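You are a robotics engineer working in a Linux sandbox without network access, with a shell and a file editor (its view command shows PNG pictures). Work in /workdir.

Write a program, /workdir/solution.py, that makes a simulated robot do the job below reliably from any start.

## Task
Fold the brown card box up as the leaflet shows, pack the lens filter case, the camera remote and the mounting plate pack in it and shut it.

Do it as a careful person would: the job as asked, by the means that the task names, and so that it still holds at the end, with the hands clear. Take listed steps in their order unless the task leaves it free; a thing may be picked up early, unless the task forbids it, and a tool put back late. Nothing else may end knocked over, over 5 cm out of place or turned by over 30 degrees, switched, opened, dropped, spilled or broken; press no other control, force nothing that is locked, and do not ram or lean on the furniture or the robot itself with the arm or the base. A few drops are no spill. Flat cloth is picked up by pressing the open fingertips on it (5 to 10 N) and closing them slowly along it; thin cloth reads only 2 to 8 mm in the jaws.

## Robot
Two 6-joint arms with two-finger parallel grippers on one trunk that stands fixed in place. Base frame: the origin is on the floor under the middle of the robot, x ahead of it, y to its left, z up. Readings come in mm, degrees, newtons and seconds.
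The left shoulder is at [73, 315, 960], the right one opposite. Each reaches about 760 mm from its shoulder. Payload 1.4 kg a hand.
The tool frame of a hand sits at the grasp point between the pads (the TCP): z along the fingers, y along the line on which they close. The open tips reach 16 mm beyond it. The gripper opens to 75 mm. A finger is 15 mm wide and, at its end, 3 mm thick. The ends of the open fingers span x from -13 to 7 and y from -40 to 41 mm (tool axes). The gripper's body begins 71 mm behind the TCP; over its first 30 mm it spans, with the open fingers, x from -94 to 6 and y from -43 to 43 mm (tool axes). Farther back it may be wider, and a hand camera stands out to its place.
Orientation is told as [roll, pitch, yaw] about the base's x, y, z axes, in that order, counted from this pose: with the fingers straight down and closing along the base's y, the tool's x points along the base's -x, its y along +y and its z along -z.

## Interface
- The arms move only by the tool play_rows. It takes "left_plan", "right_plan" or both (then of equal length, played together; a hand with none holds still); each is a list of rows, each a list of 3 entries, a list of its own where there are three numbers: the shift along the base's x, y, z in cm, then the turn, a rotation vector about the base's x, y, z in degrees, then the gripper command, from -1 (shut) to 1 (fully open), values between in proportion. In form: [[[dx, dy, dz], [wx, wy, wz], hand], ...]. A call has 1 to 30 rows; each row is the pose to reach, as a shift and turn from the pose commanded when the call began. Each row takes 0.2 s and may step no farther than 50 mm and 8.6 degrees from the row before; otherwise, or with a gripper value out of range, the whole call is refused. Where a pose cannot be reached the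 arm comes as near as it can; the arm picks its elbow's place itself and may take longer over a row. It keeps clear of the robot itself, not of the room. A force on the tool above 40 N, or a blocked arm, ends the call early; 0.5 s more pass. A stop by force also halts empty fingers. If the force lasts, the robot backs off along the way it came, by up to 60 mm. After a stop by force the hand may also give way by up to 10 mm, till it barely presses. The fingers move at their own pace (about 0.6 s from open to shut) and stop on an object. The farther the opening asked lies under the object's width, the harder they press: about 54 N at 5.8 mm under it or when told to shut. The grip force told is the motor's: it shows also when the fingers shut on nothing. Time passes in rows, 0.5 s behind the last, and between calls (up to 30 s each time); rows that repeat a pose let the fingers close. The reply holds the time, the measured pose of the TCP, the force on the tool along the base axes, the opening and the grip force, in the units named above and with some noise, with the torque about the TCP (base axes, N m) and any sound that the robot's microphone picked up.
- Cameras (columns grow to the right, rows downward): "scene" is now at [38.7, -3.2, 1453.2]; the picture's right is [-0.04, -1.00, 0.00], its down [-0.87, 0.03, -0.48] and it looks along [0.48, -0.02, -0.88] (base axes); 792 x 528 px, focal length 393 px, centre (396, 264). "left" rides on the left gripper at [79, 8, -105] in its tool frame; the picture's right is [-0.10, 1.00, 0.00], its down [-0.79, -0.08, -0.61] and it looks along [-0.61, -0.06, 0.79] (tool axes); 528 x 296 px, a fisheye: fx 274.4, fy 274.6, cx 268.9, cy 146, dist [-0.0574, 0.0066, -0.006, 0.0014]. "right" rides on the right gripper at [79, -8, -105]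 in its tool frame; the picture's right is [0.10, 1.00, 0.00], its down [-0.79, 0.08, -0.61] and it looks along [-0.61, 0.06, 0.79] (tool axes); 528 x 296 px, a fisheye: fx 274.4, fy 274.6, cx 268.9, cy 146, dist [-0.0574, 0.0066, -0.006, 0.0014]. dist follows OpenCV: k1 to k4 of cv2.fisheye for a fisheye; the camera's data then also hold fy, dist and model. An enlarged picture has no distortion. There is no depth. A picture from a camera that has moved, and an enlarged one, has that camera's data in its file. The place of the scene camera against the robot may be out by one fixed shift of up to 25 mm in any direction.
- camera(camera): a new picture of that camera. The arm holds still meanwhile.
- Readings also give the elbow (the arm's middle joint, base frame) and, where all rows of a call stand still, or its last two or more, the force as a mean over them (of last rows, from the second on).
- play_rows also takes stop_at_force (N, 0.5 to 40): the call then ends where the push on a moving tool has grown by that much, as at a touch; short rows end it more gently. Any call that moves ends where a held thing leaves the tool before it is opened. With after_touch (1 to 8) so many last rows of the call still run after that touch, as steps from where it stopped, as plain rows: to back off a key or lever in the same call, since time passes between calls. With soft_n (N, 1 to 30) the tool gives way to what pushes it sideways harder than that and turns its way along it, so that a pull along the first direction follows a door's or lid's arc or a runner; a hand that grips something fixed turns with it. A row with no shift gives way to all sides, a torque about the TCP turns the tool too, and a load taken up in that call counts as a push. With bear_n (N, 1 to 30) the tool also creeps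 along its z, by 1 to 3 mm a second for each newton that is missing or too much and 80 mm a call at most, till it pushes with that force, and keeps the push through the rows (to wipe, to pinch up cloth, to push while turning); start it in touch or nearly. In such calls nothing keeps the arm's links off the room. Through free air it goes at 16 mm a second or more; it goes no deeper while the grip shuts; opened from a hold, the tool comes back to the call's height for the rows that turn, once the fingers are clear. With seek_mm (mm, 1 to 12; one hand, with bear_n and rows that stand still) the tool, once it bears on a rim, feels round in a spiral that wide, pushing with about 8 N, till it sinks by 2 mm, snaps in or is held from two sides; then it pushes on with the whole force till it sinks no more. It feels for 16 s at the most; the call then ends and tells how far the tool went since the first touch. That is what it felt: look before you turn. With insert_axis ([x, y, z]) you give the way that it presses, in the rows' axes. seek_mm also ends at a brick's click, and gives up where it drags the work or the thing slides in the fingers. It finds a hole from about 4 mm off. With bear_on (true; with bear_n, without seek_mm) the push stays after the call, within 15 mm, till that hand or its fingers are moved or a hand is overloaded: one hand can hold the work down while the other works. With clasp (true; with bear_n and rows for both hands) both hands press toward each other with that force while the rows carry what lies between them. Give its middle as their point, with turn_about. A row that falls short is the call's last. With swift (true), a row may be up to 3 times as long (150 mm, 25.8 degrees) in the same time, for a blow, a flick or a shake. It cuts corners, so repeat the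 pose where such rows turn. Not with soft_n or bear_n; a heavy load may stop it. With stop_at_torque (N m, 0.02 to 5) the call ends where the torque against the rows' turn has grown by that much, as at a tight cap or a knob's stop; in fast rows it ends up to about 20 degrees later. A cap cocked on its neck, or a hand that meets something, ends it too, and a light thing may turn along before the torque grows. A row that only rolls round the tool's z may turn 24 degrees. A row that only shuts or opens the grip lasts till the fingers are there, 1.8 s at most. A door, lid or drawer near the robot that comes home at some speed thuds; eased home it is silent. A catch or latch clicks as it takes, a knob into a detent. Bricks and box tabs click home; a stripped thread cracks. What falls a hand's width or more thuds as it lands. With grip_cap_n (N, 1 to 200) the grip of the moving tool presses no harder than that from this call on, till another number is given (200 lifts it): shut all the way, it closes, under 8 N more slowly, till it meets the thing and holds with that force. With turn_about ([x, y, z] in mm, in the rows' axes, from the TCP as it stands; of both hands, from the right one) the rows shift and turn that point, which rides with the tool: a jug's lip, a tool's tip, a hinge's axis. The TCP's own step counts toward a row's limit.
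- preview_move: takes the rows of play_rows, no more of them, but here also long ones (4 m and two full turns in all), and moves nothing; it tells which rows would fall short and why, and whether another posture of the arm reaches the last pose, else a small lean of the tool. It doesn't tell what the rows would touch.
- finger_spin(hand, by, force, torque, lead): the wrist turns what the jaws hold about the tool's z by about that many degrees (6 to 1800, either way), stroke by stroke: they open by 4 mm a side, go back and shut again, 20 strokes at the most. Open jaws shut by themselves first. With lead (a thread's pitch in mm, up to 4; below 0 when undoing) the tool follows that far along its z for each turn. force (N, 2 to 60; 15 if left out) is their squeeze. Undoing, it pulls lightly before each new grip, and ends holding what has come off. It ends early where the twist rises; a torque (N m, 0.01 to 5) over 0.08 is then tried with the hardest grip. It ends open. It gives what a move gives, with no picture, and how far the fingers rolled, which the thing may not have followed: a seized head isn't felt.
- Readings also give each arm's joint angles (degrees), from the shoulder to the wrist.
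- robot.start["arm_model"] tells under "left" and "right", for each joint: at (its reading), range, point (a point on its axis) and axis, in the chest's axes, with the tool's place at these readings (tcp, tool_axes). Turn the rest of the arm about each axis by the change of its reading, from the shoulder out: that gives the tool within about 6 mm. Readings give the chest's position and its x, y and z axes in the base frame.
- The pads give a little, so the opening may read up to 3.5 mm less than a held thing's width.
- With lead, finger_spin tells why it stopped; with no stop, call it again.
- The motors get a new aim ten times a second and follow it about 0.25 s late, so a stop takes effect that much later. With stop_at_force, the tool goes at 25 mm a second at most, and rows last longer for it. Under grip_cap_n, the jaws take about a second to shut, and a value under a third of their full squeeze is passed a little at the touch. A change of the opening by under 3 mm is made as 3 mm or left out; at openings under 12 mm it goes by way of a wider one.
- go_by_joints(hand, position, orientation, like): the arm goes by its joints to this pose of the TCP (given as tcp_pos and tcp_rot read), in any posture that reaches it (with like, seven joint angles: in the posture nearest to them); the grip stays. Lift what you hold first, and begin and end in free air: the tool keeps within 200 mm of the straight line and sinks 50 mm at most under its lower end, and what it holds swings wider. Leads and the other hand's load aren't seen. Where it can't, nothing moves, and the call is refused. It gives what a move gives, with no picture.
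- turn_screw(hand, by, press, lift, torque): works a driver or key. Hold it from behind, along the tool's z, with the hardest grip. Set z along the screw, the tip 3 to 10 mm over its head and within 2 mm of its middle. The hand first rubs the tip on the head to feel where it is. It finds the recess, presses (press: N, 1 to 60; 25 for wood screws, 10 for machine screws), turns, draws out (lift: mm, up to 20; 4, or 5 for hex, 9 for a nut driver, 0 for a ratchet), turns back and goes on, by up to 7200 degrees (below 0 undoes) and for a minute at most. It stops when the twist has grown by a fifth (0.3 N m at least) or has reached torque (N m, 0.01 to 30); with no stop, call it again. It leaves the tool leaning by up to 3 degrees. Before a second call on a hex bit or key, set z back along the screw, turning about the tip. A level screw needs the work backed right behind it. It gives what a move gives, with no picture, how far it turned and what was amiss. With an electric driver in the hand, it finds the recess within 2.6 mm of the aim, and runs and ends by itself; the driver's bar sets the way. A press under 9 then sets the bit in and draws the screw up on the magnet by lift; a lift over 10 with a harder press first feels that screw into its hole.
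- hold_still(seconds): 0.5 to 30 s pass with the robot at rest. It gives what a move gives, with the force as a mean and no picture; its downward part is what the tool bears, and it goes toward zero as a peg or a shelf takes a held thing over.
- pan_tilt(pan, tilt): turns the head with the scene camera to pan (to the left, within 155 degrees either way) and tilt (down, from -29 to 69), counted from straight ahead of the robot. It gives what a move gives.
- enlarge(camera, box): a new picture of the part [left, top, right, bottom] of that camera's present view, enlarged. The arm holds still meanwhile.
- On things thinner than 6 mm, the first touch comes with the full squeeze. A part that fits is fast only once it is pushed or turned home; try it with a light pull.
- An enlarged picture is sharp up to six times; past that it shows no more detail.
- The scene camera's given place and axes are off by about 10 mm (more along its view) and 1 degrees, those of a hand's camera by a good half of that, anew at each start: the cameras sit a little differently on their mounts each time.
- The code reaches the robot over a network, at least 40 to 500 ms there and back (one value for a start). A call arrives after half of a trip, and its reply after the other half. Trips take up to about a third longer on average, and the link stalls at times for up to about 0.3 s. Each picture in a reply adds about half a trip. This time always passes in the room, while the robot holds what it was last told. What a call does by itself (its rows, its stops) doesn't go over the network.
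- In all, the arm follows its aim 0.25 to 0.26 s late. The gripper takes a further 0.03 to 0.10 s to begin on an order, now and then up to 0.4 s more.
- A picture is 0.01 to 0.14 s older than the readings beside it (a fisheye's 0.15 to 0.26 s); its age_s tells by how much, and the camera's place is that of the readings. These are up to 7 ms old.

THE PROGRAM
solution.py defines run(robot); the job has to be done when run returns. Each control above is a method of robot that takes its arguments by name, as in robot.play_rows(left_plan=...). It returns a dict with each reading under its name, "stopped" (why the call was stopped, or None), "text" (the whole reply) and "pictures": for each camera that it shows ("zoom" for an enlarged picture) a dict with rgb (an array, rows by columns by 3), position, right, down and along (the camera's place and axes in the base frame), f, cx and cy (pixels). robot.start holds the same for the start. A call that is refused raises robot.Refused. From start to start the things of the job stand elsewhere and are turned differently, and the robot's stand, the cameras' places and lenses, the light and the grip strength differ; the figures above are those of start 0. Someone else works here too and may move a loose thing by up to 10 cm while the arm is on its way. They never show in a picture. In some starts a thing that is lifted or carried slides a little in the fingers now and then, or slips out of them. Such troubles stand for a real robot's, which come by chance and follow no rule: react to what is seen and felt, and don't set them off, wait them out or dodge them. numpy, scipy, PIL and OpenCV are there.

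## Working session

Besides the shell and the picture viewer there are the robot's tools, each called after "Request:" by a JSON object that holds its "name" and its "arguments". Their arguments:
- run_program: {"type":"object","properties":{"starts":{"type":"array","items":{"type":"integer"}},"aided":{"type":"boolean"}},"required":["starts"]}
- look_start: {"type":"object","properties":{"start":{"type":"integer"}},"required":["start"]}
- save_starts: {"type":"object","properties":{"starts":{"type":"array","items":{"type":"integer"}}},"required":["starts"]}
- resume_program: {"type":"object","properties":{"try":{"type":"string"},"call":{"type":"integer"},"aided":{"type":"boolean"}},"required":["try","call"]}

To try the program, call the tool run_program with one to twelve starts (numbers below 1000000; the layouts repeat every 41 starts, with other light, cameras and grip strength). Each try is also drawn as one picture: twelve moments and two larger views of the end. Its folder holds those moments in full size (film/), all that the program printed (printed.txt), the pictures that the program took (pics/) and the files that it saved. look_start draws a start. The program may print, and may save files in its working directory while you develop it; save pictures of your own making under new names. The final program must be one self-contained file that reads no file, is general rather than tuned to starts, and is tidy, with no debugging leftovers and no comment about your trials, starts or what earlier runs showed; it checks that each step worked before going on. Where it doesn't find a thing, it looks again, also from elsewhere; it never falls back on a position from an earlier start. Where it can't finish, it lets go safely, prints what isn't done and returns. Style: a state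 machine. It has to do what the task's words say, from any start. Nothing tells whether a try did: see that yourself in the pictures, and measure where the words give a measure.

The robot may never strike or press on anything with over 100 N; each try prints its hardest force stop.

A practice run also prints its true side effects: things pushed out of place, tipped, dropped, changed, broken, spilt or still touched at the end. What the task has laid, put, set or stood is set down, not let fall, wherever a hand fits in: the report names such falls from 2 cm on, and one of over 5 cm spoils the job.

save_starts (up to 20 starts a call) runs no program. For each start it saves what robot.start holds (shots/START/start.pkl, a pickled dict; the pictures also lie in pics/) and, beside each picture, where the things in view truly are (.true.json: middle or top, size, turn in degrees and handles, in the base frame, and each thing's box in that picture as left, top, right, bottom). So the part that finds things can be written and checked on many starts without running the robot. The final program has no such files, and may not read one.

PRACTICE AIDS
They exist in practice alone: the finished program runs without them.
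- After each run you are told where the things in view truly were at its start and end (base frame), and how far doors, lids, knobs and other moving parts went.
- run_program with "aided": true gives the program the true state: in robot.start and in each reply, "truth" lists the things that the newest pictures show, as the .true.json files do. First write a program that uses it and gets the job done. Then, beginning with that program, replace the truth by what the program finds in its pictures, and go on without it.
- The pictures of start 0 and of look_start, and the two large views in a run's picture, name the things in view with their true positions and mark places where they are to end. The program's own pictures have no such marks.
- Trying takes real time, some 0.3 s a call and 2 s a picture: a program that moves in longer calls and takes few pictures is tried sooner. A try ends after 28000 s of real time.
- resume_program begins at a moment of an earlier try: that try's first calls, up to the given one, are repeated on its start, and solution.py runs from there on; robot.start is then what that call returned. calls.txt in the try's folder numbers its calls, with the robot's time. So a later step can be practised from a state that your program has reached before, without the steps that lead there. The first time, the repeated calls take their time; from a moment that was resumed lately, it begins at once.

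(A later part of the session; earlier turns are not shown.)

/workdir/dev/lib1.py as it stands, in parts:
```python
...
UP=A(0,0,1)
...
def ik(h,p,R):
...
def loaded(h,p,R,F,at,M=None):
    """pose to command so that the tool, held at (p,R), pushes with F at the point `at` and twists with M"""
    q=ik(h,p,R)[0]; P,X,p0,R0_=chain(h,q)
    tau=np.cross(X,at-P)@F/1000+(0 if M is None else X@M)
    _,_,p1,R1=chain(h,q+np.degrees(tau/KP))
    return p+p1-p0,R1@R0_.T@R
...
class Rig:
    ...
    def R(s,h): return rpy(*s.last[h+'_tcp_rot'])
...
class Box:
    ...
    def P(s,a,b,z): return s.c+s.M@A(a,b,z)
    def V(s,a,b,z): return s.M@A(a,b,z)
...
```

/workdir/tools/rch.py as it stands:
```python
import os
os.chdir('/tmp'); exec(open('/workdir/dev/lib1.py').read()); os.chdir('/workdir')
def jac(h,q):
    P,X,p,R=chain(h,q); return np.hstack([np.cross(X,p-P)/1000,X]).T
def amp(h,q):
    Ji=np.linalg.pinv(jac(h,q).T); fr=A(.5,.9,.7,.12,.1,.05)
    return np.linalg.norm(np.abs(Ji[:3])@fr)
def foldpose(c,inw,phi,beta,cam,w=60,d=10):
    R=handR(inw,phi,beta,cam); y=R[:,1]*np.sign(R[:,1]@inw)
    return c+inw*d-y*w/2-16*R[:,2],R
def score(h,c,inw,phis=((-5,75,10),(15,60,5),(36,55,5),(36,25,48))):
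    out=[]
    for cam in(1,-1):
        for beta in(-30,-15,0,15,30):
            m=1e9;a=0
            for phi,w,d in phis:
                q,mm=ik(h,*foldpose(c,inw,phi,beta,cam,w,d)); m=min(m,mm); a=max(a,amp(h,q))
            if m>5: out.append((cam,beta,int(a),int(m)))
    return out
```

```bash
cd /workdir && tools/L 34; for s in 27 30; do tools/L $s | sed 's/\[[0-9.]*, [-0-9.]*\] y[-0-9]* t0//'; done
```

```text
runs/020_start34
+x 2 True [301.4  38.  738.9] [-0.6  0.1  0.5] [-8.2 -0.2  2.4] [-0.  -0.1 -0. ]
+x 6 True [301.   38.7 735.8] [-0.7  0.5  0.5] [-9.2 -0.8  3.2] [-0.1 -0.  -0. ]
+x 12 True [300.3  38.3 730.2] [-1.   0.8  0.6] [-8.9 -0.4  3.7] [-0.1 -0.1  0. ]
+x 20 True [299.6  37.2 722.8] [-1.   0.7  0.7] [-8.8 -0.6  2.5] [-0.1 -0.1 -0.1]
+x 30 True [297.8  38.  712.4] [-1.5  1.   0.9] [-10.4  -1.8   3.6] [-0.  -0.3  0.1]
+x 45 True [294.9  37.  697.4] [-1.8  2.1  1.5] [-12.6  -2.3   4.8] [ 0.  -0.4  0.1]
+x 60 True [293.8  36.8 685.2] [-2.5  1.6  2. ] [-14.1  -3.1   7.7] [ 0.1 -0.7  0.2]
  ! 30 right hand out of reach, approached as far as the arm can: row 4 (row 4: the arm would meet the robot's body; short by 6.0 mm and 0.0 degrees)
  ! 31 right hand out of reach, approached as far as the arm can: row 1 (row 1: the arm would meet the robot's body; short by 13.0 mm and 0.0 degrees)
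y 2 True [ 312.  -198.5  740.4] [ 0.3 -1.6  0.2] [-5.5  1.6  5.4] [-0.  0. -0.]
y 6 True [ 311.4 -197.7  737.2] [ 0.  -1.   0.3] [-7.1  1.2  4.2] [-0.   0.   0.1]
y 12 True [ 309.6 -197.5  730.8] [ 0.5 -0.1  0.5] [-7.6  1.3  3.8] [0. 0. 0.]
y 20 True [ 307.2 -198.4  722.9] [0.  0.7 0.5] [-5.8  2.1  3.9] [ 0.1 -0.1  0.1]
y 30 True [ 303.9 -199.6  713.4] [-0.   1.2  1.1] [-8.9  0.3  3.8] [ 0.  -0.1  0.2]
y 45 True [ 294.2 -201.9  698. ] [-0.7  3.8  2.3] [-10.9   1.    5.5] [ 0.1 -0.4  0.5]
y 60 True [ 286.1 -204.1  685.3] [-0.8  5.6  3.7] [-13.4   2.    8. ] [ 0.5 -0.7  0.8]
-x 2 True [ 305.5 -200.1  738.5] [ 0.1 -0.8  0. ] [-6.2  0.5 -1. ] [0.  0.1 0. ]
-x 6 True [ 303.2 -200.9  734.6] [-0.2  0.7  0. ] [-6.4  0.2  1.6] [-0.  0.  0.]
-x 12 True [ 296.6 -201.3  728.6] [-0.1  1.3  0.2] [-7.8  1.   0.5] [-0. -0.  0.]
-x 20 True [ 287.7 -202.2  721.4] [-0.6  2.7  0.4] [-9.1 -1.1  2.8] [-0.  -0.1  0. ]
  ! 78 right hand out of reach, approached as far as the arm can: row 3 (row 3: the arm would meet the robot's body; short by 6.0 mm and 1.0 degrees)
  ! 79 right hand out of reach, approached as far as the arm can: row 1 (row 1: the arm would meet the robot's body; short by 10.0 mm and 1.0 degrees)
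  ! 80 right hand out of reach, approached as far as the arm can: row 1 (row 1: the arm would meet the robot's body; short by 10.0 mm and 1.0 degrees)
-x 30 True [ 290.6 -199.   723.5] [-0.4  1.8  0.6] [-6.5  1.   4.4] [-0. -0.  0.]
  ! 82 right hand out of reach, approached as far as the arm can: row 4 (row 4: the arm would meet the robot's body; short by 18.0 mm and 2.0 degrees)
  ! 83 right hand out of reach, approached as far as the arm can: row 1 (row 1: the arm would meet the robot's body; short by 27.0 mm and 2.0 degrees)
  ! 84 right hand out of reach, approached as far as the arm can: row 1 (row 1: the arm would meet the robot's body; short by 27.0 mm and 2.0 degrees)
-x 45 True [ 280.  -199.8  716.7] [-0.7  6.4  0.5] [-12.7   0.6   0.3] [-0.1 -0.   0.1]
  ! 86 right hand out of reach, approached as far as the arm can: row 4 (row 4: the arm would meet the robot's body; short by 31.0 mm and 3.0 degrees)
  ! 87 right hand out of reach, approached as far as the arm can: row 1 (row 1: the arm would meet the robot's body; short by 18.0 mm and 1.0 degrees)
  ! 88 right hand out of reach, approached as far as the arm can: row 1 (row 1: the arm would meet the robot's body; short by 18.0 mm and 1.0 degrees)
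-x 60 True [ 265.4 -203.9  708.5] [-1.4  9.7  1. ] [-14.9   0.7   7.1] [ 0.1 -0.4  0.2]
  ! 90 right hand out of reach, approached as far as the arm can: row 4 (row 4: the arm would meet the robot's body; short by 17.0 mm and 1.0 degrees)
  ! 90 stopped in row 5 (right hand): the force on the tool passed its limit at 40 N (the readings are from after the stop); the commanded pose is now the measured one
runs/020_start27
drag 
right side
14 level 0 1 [ 0.2 -9.2  0.7] [-74.5  -9.8  -1.4] phi -1.6 w 74.7 gf 0.0 F [-0.3 -2.7 29.2] T -0.02  
15 shut [-1.5 -8.9  0.7] [-74.2  -9.5  -1.3] phi -1.6 w 72.8 gf 5.0 F [-0.1 -0.9 31.3] T 0.03  
16 r15 [ 1.5 -9.9  2.5] [-48.   -7.7  12.2] phi 11.2 w 50.5 gf 0.1 F [ 1.6  1.4 23.6] T -0.60  
17 top [ 7.5 -7.6  3.7] [-30.3  -5.3  26.1] phi 30.6 w 44.0 gf 0.0 F [-2.  -0.6 27.6] T -0.31  
18 free [ 0.2 -0.5 67. ] [-74.7  -0.3  65.1] phi -1.5 w 75.0 gf 0.1 F [ 1.   1.8 -1.3] T -0.00  
left side
24 level 1 16 [12.   6.3  0.6] [-62.6   5.7  -0.6] phi -1.0 w 74.7 gf 0.1 F [-1.8 -0.5 27.4] T -0.41  
25 shut [12.2  4.1  0.8] [-54.8   4.6  -0.5] phi -1.0 w 67.0 gf 20.1 F [-5.4 -0.1 26.6] T -0.81  
  ! 26 stopped in row 4 (right hand): the arm was blocked (hand on something outside); the commanded pose is now the measured one
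26 r15 [-2.9 -1.4 10.7] [-55.1  -0.2  25.1] phi 15.4 w 54.2 gf 0.1 F [0.3 1.7 3.2] T -0.07  ls=2
  ! 27 stopped in row 8 (right hand): the arm was blocked (hand on something outside); the commanded pose is now the measured one
27 top [-0.8 -1.3 13.7] [-38.   -0.3  41.1] phi 36.3 w 46.2 gf 0.1 F [1.3 2.2 1.6] T 0.05  ls=1
28 free [28.3  4.7 50. ] [-46.4   1.1  44.8] phi -4.0 w 75.0 gf 0.1 F [-0.6 -1.  -0.9] T 0.05  ls=1
left lid wing
37 level 3 -3 [ 9.7 -2.3 -1.7] [-65.   -2.   -4.1] phi -1.8 w 74.7 gf 0.1 F [-0.8 -0.2 22.6] T 0.08  ls=1
38 shut [11.4 -3.3 -2.4] [-51.5  -3.2  -4. ] phi -1.5 w 62.9 gf 5.3 F [-3.3 -0.1 24.2] T -0.80  ls=1
39 r15 [13.9 -3.5 -1.5] [-46.6  -3.1  10.8] phi 11.5 w 61.7 gf 18.3 F [-3.8 -1.  26.3] T -0.92  llw=18 ls=1
40 top [17.2 -1.1 -3.9] [-10.8  -1.2  10.8] phi 27.7 w 31.6 gf 0.0 F [ 0.9 -2.2 26.5] T -0.26  llw=4 ls=1
41 free [10.8 -0.8 69.4] [-64.2  -1.   67.2] phi -1.7 w 75.0 gf 0.0 F [3.8 1.2 0.5] T 0.01  llw=4 ls=1
right lid wing
runs/020_start30
drag 
right side
14 level 1 19 [ 1.5 -8.6  2. ] [-72.7 -10.1  -3. ] phi -3.9 w 74.4 gf 0.1 F [-1.4 -2.8 31.9] T -0.58  
15 shut [-0.2 -8.5  2. ] [-72.8 -10.   -3.1] phi -4.0 w 72.8 gf 7.3 F [-1.6 -2.7 31.4] T -0.28  
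16 r15 [ 1.2 -9.3 -0.5] [-46.2  -7.2   7.8] phi 9.9 w 48.2 gf 0.0 F [-1.  -1.2 25.3] T -0.60  rs=1
17 top [ 5.1 -6.2  0.5] [-32.9  -4.5  22.3] phi 29.7 w 43.9 gf 0.1 F [-1.1  0.7 24.3] T -0.27  rs=1
18 free [ 2.8  0.6 65.9] [-71.9   0.8  61.4] phi -3.4 w 74.9 gf 0.1 F [ 1.7  1.8 -0.3] T 0.04  rs=1
left side
  ! 23 stopped in row 14 (right hand): the arm was blocked (hand on something outside); the commanded pose is now the measured one
  ! 24 stopped in row 6 (right hand): the arm was blocked (hand on something outside); the commanded pose is now the measured one
24 level 1 19 [11.6  1.1  4.6] [-63.   -0.8   5.8] phi 0.9 w 74.6 gf 0.2 F [-2.4 -0.8  5.1] T -0.06  rs=1
  ! 25 stopped in row 9 (right hand): the arm was blocked (hand on something outside); the commanded pose is now the measured one
25 shut [ 3.7 -0.6  5. ] [-59.2  -0.3   5.6] phi 0.6 w 62.9 gf 2.8 F [-1.4  1.2  4. ] T -0.16  ls=1 rs=1
  ! 26 stopped in row 10 (right hand): the arm was blocked (hand on something outside); the commanded pose is now the measured one
26 r15 [-5.7 -0.5  8.2] [-51.5   0.7  22.8] phi 17.8 w 48.1 gf 0.0 F [0.8 0.4 1.8] T -0.05  rs=1
  ! 27 stopped in row 8 (right hand): the arm was blocked (hand on something outside); the commanded pose is now the measured one
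27 top [ 1.2 -0.4 11.8] [-34.7   0.6  38.6] phi 36.8 w 44.8 gf 0.0 F [1.1 4.1 7.8] T 0.03  rs=1
28 free [27.5  7.5 53.1] [-47.3   4.1  50.3] phi -2.1 w 74.9 gf 0.1 F [-1.9 -1.9 -0.5] T 0.05  rs=1
left lid wing
34 level 1 18 [11.8  0.1  0.7] [-62.6   0.9  -0.9] phi -1.2 w 74.4 gf 0.1 F [-1.5 -1.4 26.3] T -0.45  rs=1
35 shut [13.7 -1.3  0.4] [-49.3  -0.9  -0.2] phi -0.6 w 63.0 gf 3.8 F [-2.2 -0.3 27.3] T -0.74  rs=1
36 r15 [15.2 -1.9  0.9] [-22.3  -1.6   8.1] phi 10.8 w 38.2 gf 0.2 F [-1.4  0.2 28.2] T -0.57  rs=1
37 top [19.7 -0.5 -0.1] [-9.4 -0.5 17.1] phi 30.6 w 33.8 gf 0.0 F [-0.1 -0.5 30.6] T -0.37  rs=1
38 free [13.9  1.2 68.8] [-61.1   1.   68. ] phi -0.6 w 75.0 gf 0.2 F [ 0.9  0.9 -0.6] T 0.06  rs=1
right lid wing
  ! 44 right hand out of reach, approached as far as the arm can: row 3 (row 3: the arm would meet the robot's body; short by 6.0 mm and 1.0 degrees)
  ! 45 right hand out of reach, approached as far as the arm can: row 1 (row 1: the arm would meet the robot's body; short by 17.0 mm and 2.0 degrees)
  ! 46 right hand out of reach, approached as far as the arm can: row 1 (row 1: the arm would meet the robot's body; short by 18.0 mm and 2.0 degrees)
  ! 47 right hand out of reach, approached as far as the arm can: row 1 (row 1: the arm would meet the robot's body; short by 20.0 mm and 1.0 degrees)
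  ! 48 right hand out of reach, approached as far as the arm can: row 1 (row 1: the arm would meet the robot's body; short by 21.0 mm and 1.0 degrees)
  ! 49 right hand out of reach, approached as far as the arm can: row 1 (row 1: the arm would meet the robot's body; short by 22.0 mm and 1.0 degrees)
49 level 4 35 [8.  0.1 7. ] [-66.7   0.3   3.1] phi -3.0 w 74.8 gf 0.0 F [-0.6  0.5 10.1] T -0.28  rs=1
  ! 50 right hand out of reach, approached as far as the arm can: row 1 (row 1: the arm would meet the robot's body; short by 16.0 mm and 0.0 degrees)
50 shut [4.4 0.8 6.8] [-51.9   0.9   2.3] phi -4.6 w 56.4 gf 0.1 F [-1.   0.6  7.6] T -0.21  rs=1
51 r15 [ 0.9 -1.4  3.4] [-47.1  -1.4  14.8] phi 13.4 w 49.3 gf 18.5 F [-2.5 -0.3 28.4] T -0.78  rlw=19 rs=1
52 top [ 1.3 -3.9  1.2] [-39.   -4.3  27.1] phi 32.8 w 47.9 gf 19.5 F [-3.5 -1.  25.3] T -0.43  rlw=38 rs=1
53 free [ 1.9 -2.5 59.8] [-73.   -2.5  59.4] phi -0.3 w 74.9 gf 0.0 F [1.2 0.7 0.2] T -0.02  rlw=14 rs=1
lid flap
60 level 2 19 [ 8.3  1.6 -1.5] [-66.3   1.6   0.5] phi 1.5 w 74.6 gf 0.1 F [-3.3 -0.1 20.6] T -0.34  rlw=14 rs=1
61 shut [ 8.   1.1 -1.6] [-53.    1.2  -0.1] phi 1.4 w 61.1 gf 20.9 F [-5.3 -1.6 28.2] T -0.85  lf=1 rlw=14 rs=1
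62 r15 [ 9.9 -1.1  1.9] [-47.9  -0.9  18.3] phi 15.9 w 60.1 gf 19.1 F [-6.2  0.2 30.2] T -0.93  lf=19 rlw=14 rs=1
63 top [ 3.9 -3.2  5.9] [-34.5  -3.3  33.8] phi 36.0 w 47.5 gf 20.8 F [-3.8 -1.7 26.1] T -0.31  lf=37 rlw=14 rs=1
64 free [10.2  3.5 64.5] [-64.8   3.5  67.3] phi 2.1 w 75.0 gf 0.1 F [ 0.3  0.8 -0.8] T 0.03  lf=15 rlw=14 rs=1
```

```bash
cd /workdir && python - <<'E'
exec(open('/workdir/tools/rch.py').read())
def t(name,B,pt,inw,beta,cam,phi,w,P,x):
    c=B.P(*pt,3); inw=B.V(*inw,0); p,R=foldpose(c,inw,phi,beta,cam,w,8)
    p1,R1=loaded('right',p,R,-UP*P,c+inw*x)
    q=ik('right',p,R)[0]; print(name,'dq',ik('right',p1,R1)[0]-q,'dp',p1-p,'%.0f'%np.linalg.norm(p1-p),'rot %.0f'%np.degrees(Rot.from_matrix(R1@R.T).magnitude()),'amp %.0f'%amp('right',q))
t('BLK far30 land',Box((411,44),-16),(91.6,0),(-1,0),30,1,-3,75,24,-22)
t('ok far27 land',Box((383,22),-13),(91.6,0),(-1,0),30,1,-3,75,25,-22)
t('BLK far27 r4',Box((383,22),-13),(91.6,0),(-1,0),30,1,8,67,25,15)
t('ok far15 r20',Box((427,-6),-3),(91.6,0),(-1,0),30,1,16,63,18,27)
t('BLK far15 r38',Box((427,-6),-3),(91.6,0),(-1,0),30,1,28,52,18,27)
t('BLK far27a r38',Box((400,14),-14),(91.6,0),(-1,0),30,1,34,54,18,27)
t('ok near15 r38',Box((404,-3),-3),(-91.6,0),(1,0),30,-1,40,54,18,27)
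t('ok near27 top',Box((390,20),-14),(-91.6,0),(1,0),30,-1,32,50,25,20)
t('ok flap top',Box((411,44),-16),(0,-324),(0,1),0,1,36,60,25,20)
t('ok fwing top',Box((411,44),-16),(87,-255),(-1,0),0,1,33,40,25,26)
E
tools/L 7 | sed 's/\[[0-9.]*, [-0-9.]*\] y[-0-9]* t0//'; tools/L 12 | tail -8
```

```text
BLK far30 land dq [-0.   9.2  5.   7.1 -6.4 -0.8] dp [ -78.8  -65.5 -102.7] 145 rot 22 amp 14
ok far27 land dq [-0.   9.   4.9  6.7 -6.9 -0.9] dp [-77.5 -65.9 -94.7] 139 rot 22 amp 11
BLK far27 r4 dq [ 0.   8.6  4.9  8.7 -6.2 -2. ] dp [-80.1 -72.6 -93. ] 143 rot 23 amp 10
ok far15 r20 dq [ 0.   6.4  3.7  6.7 -4.  -1.3] dp [-61.4 -48.3 -80.9] 112 rot 17 amp 10
BLK far15 r38 dq [-0.   6.4  3.9 11.5 -1.5 -0. ] dp [-82.6 -56.7 -90.7] 135 rot 22 amp 9
BLK far27a r38 dq [ 0.   6.2  3.8 13.4  1.1  0.4] dp [-83.4 -61.5 -89.5] 137 rot 23 amp 8
ok near15 r38 dq [ 0.   4.9  2.1 -4.4 -8.9 -0.9] dp [ -2.7 -29.4 -53.8] 61 rot 9 amp 10
ok near27 top dq [  0.    7.1   3.8   3.3 -11.4  -1. ] dp [-30.4 -65.7 -68.4] 100 rot 18 amp 9
ok flap top dq [ -0.    4.5   1.3 -14.9   4.5   3.7] dp [ 24.2  23.3 -52.8] 63 rot 12 amp 8
ok fwing top dq [0.  5.7 3.3 7.2 9.8 3.4] dp [-78.   -8.1 -58.9] 98 rot 18 amp 8
runs/020_start7
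drag 
right side
13 level 0 -10 [  6.7 -14.8  -8. ] [-67.8 -14.5 -10.4] phi -1.9 w 74.6 gf 0.0 F [ 0.6 -2.9 25.4] T 0.24  
14 shut [  6.2 -15.2  -8.7] [-66.3 -14.9 -11. ] phi -1.8 w 72.5 gf 5.2 F [-1.2 -7.2 31.5] T 0.04  
15 r15 [  5.9 -15.2  -8.4] [-44.6 -12.5   2.5] phi 12.2 w 51.7 gf 0.0 F [-2.5 -5.  30.4] T -0.76  
16 top [ 6.2 -9.2 -5.2] [-30.5  -7.2  18.5] phi 32.8 w 43.7 gf 0.2 F [-3.3 -4.8 28.7] T -0.43  
17 free [ 8.1 -2.7 61.2] [-66.5  -2.5  59.3] phi -1.5 w 74.6 gf 0.0 F [-0.3 -0.9 -1.5] T 0.06  
left side
22 level 0 -5 [12.3 11.9 -3.5] [-62.1  13.5  -8.5] phi -3.9 w 74.6 gf 0.2 F [ 1.6  2.5 26.3] T 0.10  
23 shut [12.7 10.6 -4.5] [-56.8  12.4  -9.3] phi -4.0 w 69.7 gf 10.7 F [-1.3  1.  26.1] T -0.32  
  ! 24 stopped in row 4 (right hand): the arm was blocked (hand on something outside); the commanded pose is now the measured one
24 r15 [-2.5  2.6 -0.6] [-56.6   4.   10.9] phi 11.9 w 55.4 gf 0.0 F [0.5 2.1 4.9] T -0.12  ls=1
  ! 25 stopped in row 8 (right hand): the arm was blocked (hand on something outside); the commanded pose is now the measured one
25 top [-8.6 10.2 -0.8] [-46.   11.1  24.6] phi 34.3 w 45.2 gf 0.1 F [-0.4  0.8  0.4] T -0.04  ls=1
26 free [22.4 12.2 54.1] [-52.    9.4  46.3] phi -5.9 w 74.9 gf 0.1 F [4.  5.5 0.3] T 0.04  ls=1
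left lid wing
32 level 1 15 [11.6  0.8  4. ] [-63.    0.8  -2.8] phi -5.2 w 74.9 gf 0.0 F [-0.4  0.8 25. ] T -0.38  ls=1
33 shut [12.1  0.   3.4] [-51.4  -0.   -1.5] phi -4.5 w 63.7 gf 6.3 F [-2.   0.8 25.2] T -0.72  ls=1
34 r15 [12.8  3.1  0.6] [-42.5   2.8   8.9] phi 8.5 w 55.9 gf 0.0 F [-2.9  0.5 23.4] T -0.47  llw=1 ls=1
35 top [11.6  6.  -2.3] [-18.    5.8  12.2] phi 26.2 w 33.0 gf 0.0 F [-2.3  0.9 24.2] T -0.19  llw=1 ls=1
36 free [15.5  0.7 65.7] [-59.1   0.7  59. ] phi -5.1 w 74.9 gf 0.0 F [ 1.6  2.  -1.2] T 0.05  llw=1 ls=1
right lid wing
right side
15 level 2 3 [  0.5 -13.6  -6.1] [-74.1 -11.   -5. ] phi 0.8 w 74.6 gf 0.0 F [ 0.7 -0.5 25.8] T -0.10 [442.0, 22.0] y-3 t0 
16 shut [ -4.6 -13.9  -8.1] [-72.2 -12.   -7.2] phi 0.8 w 67.7 gf 5.2 F [-0.1 -2.9 29.4] T 0.16 [439.0, 23.0] y-3 t0 
  ! 17 stopped in row 2 (right hand): the force on the tool passed its limit at 40 N (the readings are from after the stop); the commanded pose is now the measured one
17 r15 [ 0.  -4.1  1.5] [-62.5  -2.2   1.4] phi -0.1 w 62.5 gf 0.0 F [-0.3  0.2  1. ] T 0.04 [439.0, 24.0] y-3 t0 
18 top [ 0.5 -5.9  0.6] [-35.8  -4.8  24.5] phi 33.3 w 43.5 gf 0.0 F [-2.4 -0.9 30.3] T -0.50 [441.0, 24.0] y-3 t0 
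19 free [-5.3 -9.5 56.4] [-79.9  -9.6  58.5] phi 1.7 w 74.6 gf 0.0 F [ 0.8  1.3 -0.8] T -0.01 [441.0, 24.0] y-3 t0 
left side
```

```bash
cd /workdir; ls; ls dev tools runs | head -100; cat dev/lib1.py
```

```text
dev
pics
runs
shots
solution.py
start0
tools
view
dev:
e1.py
e2.py
e2b.py
e3.py
e4.py
e5.py
e6.py
e7.py
e8.py
fold1.py
fold2.py
fold3.py
lib0.py
lib1.py

runs:
002_start1
004_start0
005_start24
006_start24
007_start24
008_start23
009_start36
010_start6
011_start36
012_start36
013_start36
014_start36
015_start36
016_start36
017_start15
017_start27
017_start30
018_start15
019_start15
020_start12
020_start27
020_start30
020_start34
020_start7

tools:
L
geom.py
km.py
mont.py
rch.py
reach.py
reach2.py
rect.py
summ.py
top.py
import numpy as np, cv2, pickle
from scipy.spatial.transform import Rotation as Rot
np.set_printoptions(precision=1,suppress=True,linewidth=200)
LOG=open('log.txt','w')
def log(*a):
    print(*['%.1f'%x if isinstance(x,(float,np.floating)) else x for x in a],file=LOG,flush=True)
R0=np.diag([-1.,1,-1]); TZ=740.
def A(*x): return np.array(x,float)
UP=A(0,0,1)
def rpy(r,p,y): return Rot.from_euler('xyz',[r,p,y],degrees=True).as_matrix()@R0
def torpy(R): return Rot.from_matrix(R@R0).as_euler('xyz',degrees=True)
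def unit(v): v=np.array(v,float); return v/np.linalg.norm(v)
def rot(ax,deg): return Rot.from_rotvec(unit(ax)*np.radians(deg)).as_matrix()
def sind(x): return np.sin(np.radians(x))
def cosd(x): return np.cos(np.radians(x))
def atand(y,x): return np.degrees(np.arctan2(y,x))
def frame(z,x):
    z=unit(z); x=unit(np.array(x,float)-z*(z@x)); return np.stack([x,np.cross(z,x),z],1)
def ik(h,p,R):
    W=np.array(p)-166.3*R[:,2]-44*R[:,0]-A(60,300 if h=='left' else -300,960)
    j1=np.arctan2(W[1],W[0]); Q=rot([0,0,1],-np.degrees(j1))@R
    z=Q[:,2]; j5=np.arcsin(np.clip(z[1],-1,1)); pitch=np.arctan2(-z[2],z[0])
    u=A(np.cos(pitch),0,-np.sin(pitch)); x0=A(-np.sin(pitch),0,-np.cos(pitch))
    j6=np.arctan2(Q[:,0]@np.cross(z,x0),Q[:,0]@x0)
    r=np.hypot(W[0],W[1])-20-74*u[0]; zz=W[2]-74*u[2]; D=np.hypot(r,zz); L1,L2=264,np.hypot(245,60)
    reach=L1+L2-D; D=min(D,L1+L2-1e-6)
    up=np.arctan2(zz,r)+np.arccos((L1**2+D*D-L2**2)/(2*L1*D)); fo=np.arctan2(zz,r)-np.arccos((L2**2+D*D-L1**2)/(2*L2*D))-np.arctan2(60,245)
    j2=90-np.degrees(up); j3=90-np.degrees(fo)-j2; j4=np.degrees(pitch+fo)
    q=A(np.degrees(j1),j2,j3,j4,np.degrees(j5),np.degrees(j6))
    return q,min(reach,88-abs(q[3]),88-abs(q[4]),118-abs(q[5]),175-j3)
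KP=A(80,80,80,10,10,10)
def chain(h,q):
    o=A(60,300 if h=='left' else -300,960); P=[];X=[]
    M=rot([0,0,1],q[0]); P.append(o);X.append(A(0,0,1))
    p=o+M@A(20,0,0); y=M[:,1]; P.append(p);X.append(y)
    M=M@rot([0,1,0],q[1]); p=p+M@A(0,0,264); P.append(p);X.append(y)
    M=M@rot([0,1,0],q[2]-90); p=p+M@A(245,0,60); P.append(p);X.append(y)
    M=M@rot([0,1,0],q[3]); p=p+M@A(74,0,0); P.append(p);X.append(M[:,2])
    M=M@rot([0,0,1],q[4]); P.append(p);X.append(M[:,0])
    M=M@rot([1,0,0],q[5]); R=M@np.array([[0,0,1.],[0,1,0],[-1,0,0]])
    return np.array(P),np.array(X),p+R@A(44,0,166.3),R
def loaded(h,p,R,F,at,M=None):
    """pose to command so that the tool, held at (p,R), pushes with F at the point `at` and twists with M"""
    q=ik(h,p,R)[0]; P,X,p0,R0_=chain(h,q)
    tau=np.cross(X,at-P)@F/1000+(0 if M is None else X@M)
    _,_,p1,R1=chain(h,q+np.degrees(tau/KP))
    return p+p1-p0,R1@R0_.T@R
TIP=A(0,0,16)
def grip(w): return float(np.clip(w/37.5-1,-1,1))
def aim(h,pt,R,w=None,tp=TIP,F=None,at=None,M=None):
    p=pt-R@tp
    if F is not None: p,R=loaded(h,p,R,np.array(F,float),pt if at is None else at,M)
    return (p,R,None if w is None else grip(w))
class Rig:
    def __init__(s,robot):
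        s.r=robot; s.last=robot.start; s.n=0; s.T={}; s.note(robot.start)
        s.cmd={h:[s.pos(h),s.R(h),grip(s.w(h))] for h in('left','right')}
    def note(s,r):
        s.fresh=set()
        for t in r.get('truth',[]):
            n=t['name'].replace('brown card box','').strip() or 'box'; s.T[n]=t; s.fresh.add(n)
    def pos(s,h): return np.array(s.last[h+'_tcp_pos'],float)
    def R(s,h): return rpy(*s.last[h+'_tcp_rot'])
    def F(s,h): return np.array(s.last[h+'_ft_force'],float)
    def Tq(s,h): return np.array(s.last[h+'_ft_torque'],float)
    def w(s,h): return s.last[h+'_opening']
    def pt(s,h,tp=TIP): return s.pos(h)+s.R(h)@tp
    def call(s,name,**k):
        r=getattr(s.r,name)(**k); s.n+=1
        if 'left_tcp_pos' in r: s.last=r
        s.note(r)
        for l in r['text'].split('\n'):
            if not l.startswith(('clock','left_','right_','chest','head pan','taken','stops so far')) and 'joints allow' not in l and 'times; it has' not in l: log('  !',s.n,l[:260])
        return r
    def joints(s,h,pose):
        p,R=pose[:2]
        r=s.call('go_by_joints',hand=h,position=[float(x) for x in p],orientation=[float(x) for x in torpy(R)])
        s.cmd[h][0]=np.array(p,float); s.cmd[h][1]=R
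    def move(s,step=30,turn=7,hold=0,**k):
        W={h:k.pop(h) for h in('left','right') if h in k}
        n=max(len(w) for w in W.values())
        cur={h:list(s.cmd[h]) for h in W}; rows={h:[] for h in W}
        for i in range(n):
            nx={}; m=1
            for h,w in W.items():
                t=list(w[min(i,len(w)-1)])+[None]*2
                t=[cur[h][j] if t[j] is None else t[j] for j in range(3)]; t[0]=np.array(t[0],float); nx[h]=t
                m=max(m,int(np.ceil(np.linalg.norm(t[0]-cur[h][0])/step-1e-6)),int(np.ceil(np.degrees(Rot.from_matrix(t[1]@cur[h][1].T).magnitude())/turn-1e-6)))
            for h in W:
                rv=Rot.from_matrix(nx[h][1]@cur[h][1].T).as_rotvec()
                for j in range(1,m+1):
                    f=j/m; rows[h].append([cur[h][0]+(nx[h][0]-cur[h][0])*f,Rot.from_rotvec(rv*f).as_matrix()@cur[h][1],nx[h][2]])
                cur[h]=nx[h]
        for h in W: rows[h]+=[rows[h][-1]]*hold
        N=len(rows[h])
        for a in range(0,N,30):
            kw={}
            for h in W:
                p0,Rc,_=s.cmd[h]
                kw[h+'_plan']=[[((p-p0)/10).tolist(),np.degrees(Rot.from_matrix(R@Rc.T).as_rotvec()).tolist(),float(g)] for p,R,g in rows[h][a:a+30]]
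            r=s.call('play_rows',**kw,**k)
            if r['stopped'] or 'out of reach' in r['text']:
                for h in W: s.cmd[h]=[s.pos(h),s.R(h),rows[h][a][2]]
                return False
            for h in W: s.cmd[h]=list(rows[h][a:a+30][-1])
        return True
    def servo(s,h,pose,tol=1.5,n=3):
        p,R=pose[:2]
        for i in range(n):
            e=p-s.pos(h)
            if np.linalg.norm(e)<tol: break
            s.move(**{h:[(s.cmd[h][0]+e,R@s.R(h).T@s.cmd[h][1])]})
        return s.cmd[h][0]-p
    def zoom(s,P,w):
        if not hasattr(s,'scene'): s.scene=s.call('camera',camera='scene')['pictures']['scene']
        p=s.scene; d=np.array(P)-p['position']; z=d@p['along']
        u,v=p['cx']+p['f']*d@p['right']/z,p['cy']+p['f']*d@p['down']/z
        hw=w/2*p['f']/z
        return s.call('enlarge',camera='scene',box=[int(u-hw),int(v-hw*2/3),int(u+hw),int(v+hw*2/3)])
    def angles(s):
        return ' '.join(''.join(w[0] for w in n.split())+('=' if n in s.fresh else '~')+'%.0f'%t['now'] for n,t in sorted(s.T.items()) if 'now' in t and abs(t['now'])>.5)
    def tb(s):
        t=s.T['box']; return '%s%s y%d t%d'%('' if 'box' in s.fresh else '~',t['centre'][:2],(t['yaw']+360)%360-180,t['tilt'])
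    def box(s):
        t=s.T['box']; return Box(t['centre'],(t['yaw']+360)%360-180)
class Box:
    def __init__(s,c,yaw): s.c=A(c[0],c[1],TZ); s.yaw=yaw; s.M=rot([0,0,1],yaw)
    def P(s,a,b,z): return s.c+s.M@A(a,b,z)
    def V(s,a,b,z): return s.M@A(a,b,z)
    def of(s,p): return s.M.T@(p-s.c)
def handR(inw,phi,beta,cam):
    t=np.cross(UP,inw)*cam
    return frame(-(UP*cosd(phi)+inw*sind(phi))*cosd(beta)-t*sind(beta),t)
PARK={'left':(A(250,480,1000),rpy(0,0,0),1),'right':(A(250,-480,1000),rpy(0,0,0),1)}
def drag(g,B,T):
    pts={'left':(-20,110),'right':(-20,-200)}
    R={'left':handR(A(1,0,0),0,20,1),'right':handR(A(1,0,0),0,20,-1)}
    def at(X,z,F=None): return {h:[aim(h,X.P(*pts[h],z),R[h],0,F=F)] for h in pts}
    for h in pts: g.joints(h,at(B,60)[h][0])
    g.move(**at(B,12),hold=2)
    g.move(**at(B,3,(0,0,-4)),step=10)
    g.move(**at(T,3,(0,0,-4)),step=15)
    g.move(**at(T,12),step=5); g.move(**at(T,80))
    log('drag',g.tb())
```

```bash
cd /workdir; cat dev/fold2.py dev/fold3.py dev/e7.py dev/e8.py; cat tools/L tools/mont.py tools/rch.py
```

```text
class Crease:
    def __init__(s,g,h,c,inw,L,beta,cam,name):
        s.g,s.h,s.c,s.inw,s.L,s.beta,s.cam,s.name=g,h,c,inw,L,beta,cam,name
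        s.t=np.cross(UP,inw); s.sy=np.sign(handR(inw,0,beta,cam)[:,1]@inw); s.bias=A(0,0,0); s.lev=0
    def f1(s,w): return A(0,s.sy*w/2,16)
    def phi(s): return np.degrees(np.arcsin(-s.sy*s.g.R(s.h)[2,1]))
    def loc(s,p): return A((p-s.c)@s.inw,(p-s.c)@s.t,p[2]-TZ)
    def at(s,u,z): return s.c+s.inw*u+UP*z
    def st(s,tag):
        g,h=s.g,s.h; w=g.w(h)
        log(g.n,tag,s.loc(g.pt(h,s.f1(w))),s.loc(g.pt(h,s.f1(-w))),'phi',s.phi(),'w',w,'gf',g.last[h+'_grasp_force'],'F',A(g.F(h)@s.inw,g.F(h)@s.t,g.F(h)[2]),'T %.2f'%(g.Tq(h)@s.t),g.tb(),g.angles())
    def pose(s,u,z,ph,y,gw,P=0,x=0,Fu=0):
        """tool point y (inward of the middle) at (u,z); press P at u=x"""
        return aim(s.h,s.at(u,z)+s.bias,handR(s.inw,ph+s.lev,s.beta,s.cam),gw,s.f1(2*y),s.inw*Fu-UP*P,s.at(x,0))
    def go(s,*poses,**k): return s.g.move(**{s.h:list(poses)},**k)
    def arc(s,th,ph,hh,P,under=4,M=.35):
        r=th-ph; w=hh*cosd(r)/sind(r)+3/sind(r)
        return s.pose(-s.L*cosd(th)-hh*sind(ph),s.L*sind(th)+1.5-hh*cosd(ph),ph,-w/2,max(0,w-under) if r<85 else 0,P,min(150,M*1000/max(P,1)) if P else 0)
    def raise_(s,th0,th1,ph1,hold=0):
        L=s.L; u2=-L*cosd(th0); z=4 if th0<30 else min(L*sind(th0)-25,15); hh=L*sind(th0)-z+1.5
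        w=min(75,L*cosd(th0)+30)
        s.g.joints(s.h,s.pose(u2-10,90,0,-w/2,w))
        s.go(s.pose(u2-10,90,0,-w/2,w),hold=1)
        s.go(s.pose(u2-10,z+8,0,-w/2,w),hold=1); s.st('down')
        s.go(s.pose(u2-10,z,0,-w/2,w,3,u2+w/2)); s.st('down')
        n=8; k=np.linspace(0,1,n+1)
        ps=[s.arc(th0+(th1-th0)*f,ph1*min(1,f*1.2),hh,8,M=.35*min(1,f*3)) for f in k]
        s.go(ps[0],hold=2,grip_cap_n=35); s.st('pinch')
        s.go(*ps[1:5]); s.st('half')
        s.go(*ps[5:],hold=1+hold); s.st('top')
        b=s.arc(th1-25,max(0,ph1-25),hh,3,M=0)
        s.go(b); s.st('ease')
        s.go((None,None,grip(60)),hold=2); s.st('open')
        s.go(s.pose(-15,100,0,0,60)); s.g.call('camera',camera=s.h); s.st('free')
def pry(s,P=25,cap=22,Fu=4,d=8,top=34):
    g=s.g; L=s.L; s.bias=A(0,0,0); s.lev=0
    g.joints(s.h,s.pose(d,70,-2,37.5,75))
    s.go(s.pose(d,13,-2,37.5,75),hold=1)
    s.bias=g.servo(s.h,s.pose(d,13,-2,37.5,75),n=2)
    ph=-3.
    s.go(s.pose(d,3,ph,37.5,75,2,d-37),s.pose(d,3,ph,37.5,75,P,d-30),step=12)
    gain=.06; last=0
    for i in range(5):
        x=-(g.Tq(s.h)@s.t+.016*g.F(s.h)@s.inw)/g.F(s.h)[2]*1000
        if -12<x<24: break
        if x*last<0: gain*=.6
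        last=x; ph+=(6-x)*gain
        s.go(s.pose(d,3,ph,37.5,75,P,d-30))
    s.st('level %d %.0f'%(i,x))
    s.lev=s.phi(); u,_,z=s.loc(g.pt(s.h,s.f1(g.w(s.h))))
    s.go(s.pose(u,z,ph-s.lev,(L+d)/2,L-10,P,u-25),grip_cap_n=6,hold=3); s.st('shut')
    w=g.w(s.h)
    s.go(s.pose(u,z,2,w/2,L-12,P,u,Fu),s.pose(u,z,15,w/2,L-12,P,u+10,Fu),turn=4,grip_cap_n=cap); s.st('r15')
    w=g.w(s.h)
    s.go(s.pose(u,z,top,w/2,L-14,P,u+12,Fu),turn=6); s.st('top')
    held=g.last[s.h+'_grasp_force']>4
    s.go(s.pose(u,z,top-8,w/2,75,8,u),s.pose(u,z+8,10,37.5,75),s.pose(u,70,0,37.5,75),step=20,turn=6); s.st('free')
    return held
def deep(s,th0,flat,hold):
    g=s.g; L=s.L; d=min(70-L*cosd(th0)-2,52); P=18
    g.joints(s.h,s.pose(d,90,0,37.5,75))
    s.go(s.pose(d,14,0,37.5,75),hold=1)
    s.bias=g.servo(s.h,s.pose(d,14,0,37.5,75),n=1); s.st('above')
    s.go(s.pose(d,3,4,37.5,75,2,d),s.pose(d,3,4,37.5,75,P,d),step=15); s.st('down')
    w=d+12
    s.go(s.pose(d,3,6,w/2,w,P,d),s.pose(d,3,35,w/2,w,P,d),turn=5,grip_cap_n=20); s.st('rolled')
    ws=np.linspace(w,24,5)[1:]
    s.go(*[s.pose(d,3,35,x/2,x,P,d,2) for x in ws],hold=1); s.st('closed')
    if flat:
        u=d-24*cosd(35)
        s.go(s.pose(u,14,15,-12,24,12,u),s.pose(u,8,0,-12,24,P,u),turn=5); s.st('flat')
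    if hold: g.call('hold_still',seconds=hold); s.st('held')
    s.go(s.pose(20,30,0,-20,40),s.pose(-20,50,0,-30,60),s.pose(-30,100,0,-30,60),step=15); g.call('camera',camera=s.h); s.st('free')
    g.call('hold_still',seconds=5); s.st('later')
def run(robot):
    g=Rig(robot); g.call('camera',camera='scene')
    th=69
    for flat,hold in((0,0),(0,10),(1,0),(1,10)):
        B=g.box(); C=Crease(g,'right',B.P(-91.6,0,0),B.V(1,0,0),59,30,-1,'right side')
        deep(C,th,flat,hold); th=g.T['right side']['now']; log('=== rest',th,'right side' in g.fresh)
    print(g.angles())
def probe(g):
    h='right'; E=312; g.joints('left',PARK['left'])
    for name,cam,y in(('+x',-12,40),('y',-90,-200),('-x',180,-200)):
        R=frame(-UP,[cosd(cam),sind(cam),0])
        for D in(2,6,12,20,30,45,60):
            back=25+(D*.8 if name=='-x' else D*.4)
            if D==2: g.joints(h,aim(h,A(E-back,y,800),R))
            g.move(right=[aim(h,A(E-back,y,TZ-D),R,0)]); b=g.servo(h,aim(h,A(E-back,y,TZ-D),R),n=1)
            z0=g.pt(h)[2]
            ok=g.move(right=[aim(h,A(E-back+D*.5+20,y,TZ-D)+b,R,0,F=(5,0,0))],step=10,hold=1)
            log(name,D,ok,g.pt(h),torpy(g.R(h)@R.T@R0),g.F(h),g.Tq(h))
            g.move(right=[aim(h,A(E-back-10,y,TZ-D),R,0)])
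        g.move(right=[aim(h,A(E-50,y,820),R,0)])
def run(robot):
    g=Rig(robot)
    if abs(g.box().c[0]-487)<2 and abs(g.box().c[1]-70)<2: return probe(g)
    drag(g,g.box(),Box((430,0),-22))
    g.joints('left',PARK['left']); out=[]
    for name,pt,inw,L,beta,cam in(('right side',(-91.6,0),(1,0),59,30,-1),('left side',(91.6,0),(-1,0),59,30,1),('left lid wing',(87,-255),(-1,0),47,0,1),('right lid wing',(-87,-255),(1,0),47,0,-1),('lid flap',(0,-323.7),(0,1),50,0,1)):
        g.call('camera',camera='scene'); B=g.box()
        C=Crease(g,'right',B.P(*pt,0),B.V(*inw,0),L,beta,cam,name); log(name)
        out.append(pry(C))
    g.joints('right',PARK['right']); g.call('camera',camera='scene')
    print(out,g.angles())
#!/bin/bash
# L [start] : log of the newest run
cd /workdir; d=$(ls -d runs/*start$1* | tail -1); [ -n "$1" ] && d=$(ls -d runs/*start$1 runs/*start$1_* 2>/dev/null | sort | tail -1); echo $d; cut -c1-190 $d/log.txt
import cv2,numpy as np,glob,sys,os
# usage: mont.py rundir pattern cols width [indices]
d=sys.argv[1]
if d=='last': d=sorted(glob.glob('runs/*'))[-1]
elif not os.path.isdir(d): d=sorted(glob.glob(f'runs/{d}*'))[-1]
fs=sorted(glob.glob(f'{d}/{sys.argv[2]}'),key=lambda f:os.path.basename(f))
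cols=int(sys.argv[3]);w=int(sys.argv[4])
if len(sys.argv)>5: fs=eval('fs[%s]'%sys.argv[5]) if ':' in sys.argv[5] else [fs[int(i)] for i in sys.argv[5].split(',')]
ims=[]
for f in fs:
    im=cv2.imread(f)
    if not ims: h=int(w*im.shape[0]/im.shape[1])
    im=cv2.resize(im,(w,h),interpolation=cv2.INTER_AREA);cv2.putText(im,os.path.basename(f)[:-4],(4,16),0,.5,(0,0,255),2);ims.append(im)
while len(ims)%cols: ims.append(ims[0]*0)
cv2.imwrite('view/a.png',np.vstack([np.hstack(ims[i:i+cols]) for i in range(0,len(ims),cols)]));print(d,len(fs))
import os
os.chdir('/tmp'); exec(open('/workdir/dev/lib1.py').read()); os.chdir('/workdir')
def jac(h,q):
    P,X,p,R=chain(h,q); return np.hstack([np.cross(X,p-P)/1000,X]).T
def amp(h,q):
    Ji=np.linalg.pinv(jac(h,q).T); fr=A(.5,.9,.7,.12,.1,.05)
    return np.linalg.norm(np.abs(Ji[:3])@fr)
def foldpose(c,inw,phi,beta,cam,w=60,d=10):
    R=handR(inw,phi,beta,cam); y=R[:,1]*np.sign(R[:,1]@inw)
    return c+inw*d-y*w/2-16*R[:,2],R
def score(h,c,inw,phis=((-5,75,10),(15,60,5),(36,55,5),(36,25,48))):
    out=[]
    for cam in(1,-1):
        for beta in(-30,-15,0,15,30):
            m=1e9;a=0
            for phi,w,d in phis:
                q,mm=ik(h,*foldpose(c,inw,phi,beta,cam,w,d)); m=min(m,mm); a=max(a,amp(h,q))
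            if m>5: out.append((cam,beta,int(a),int(m)))
    return out
```

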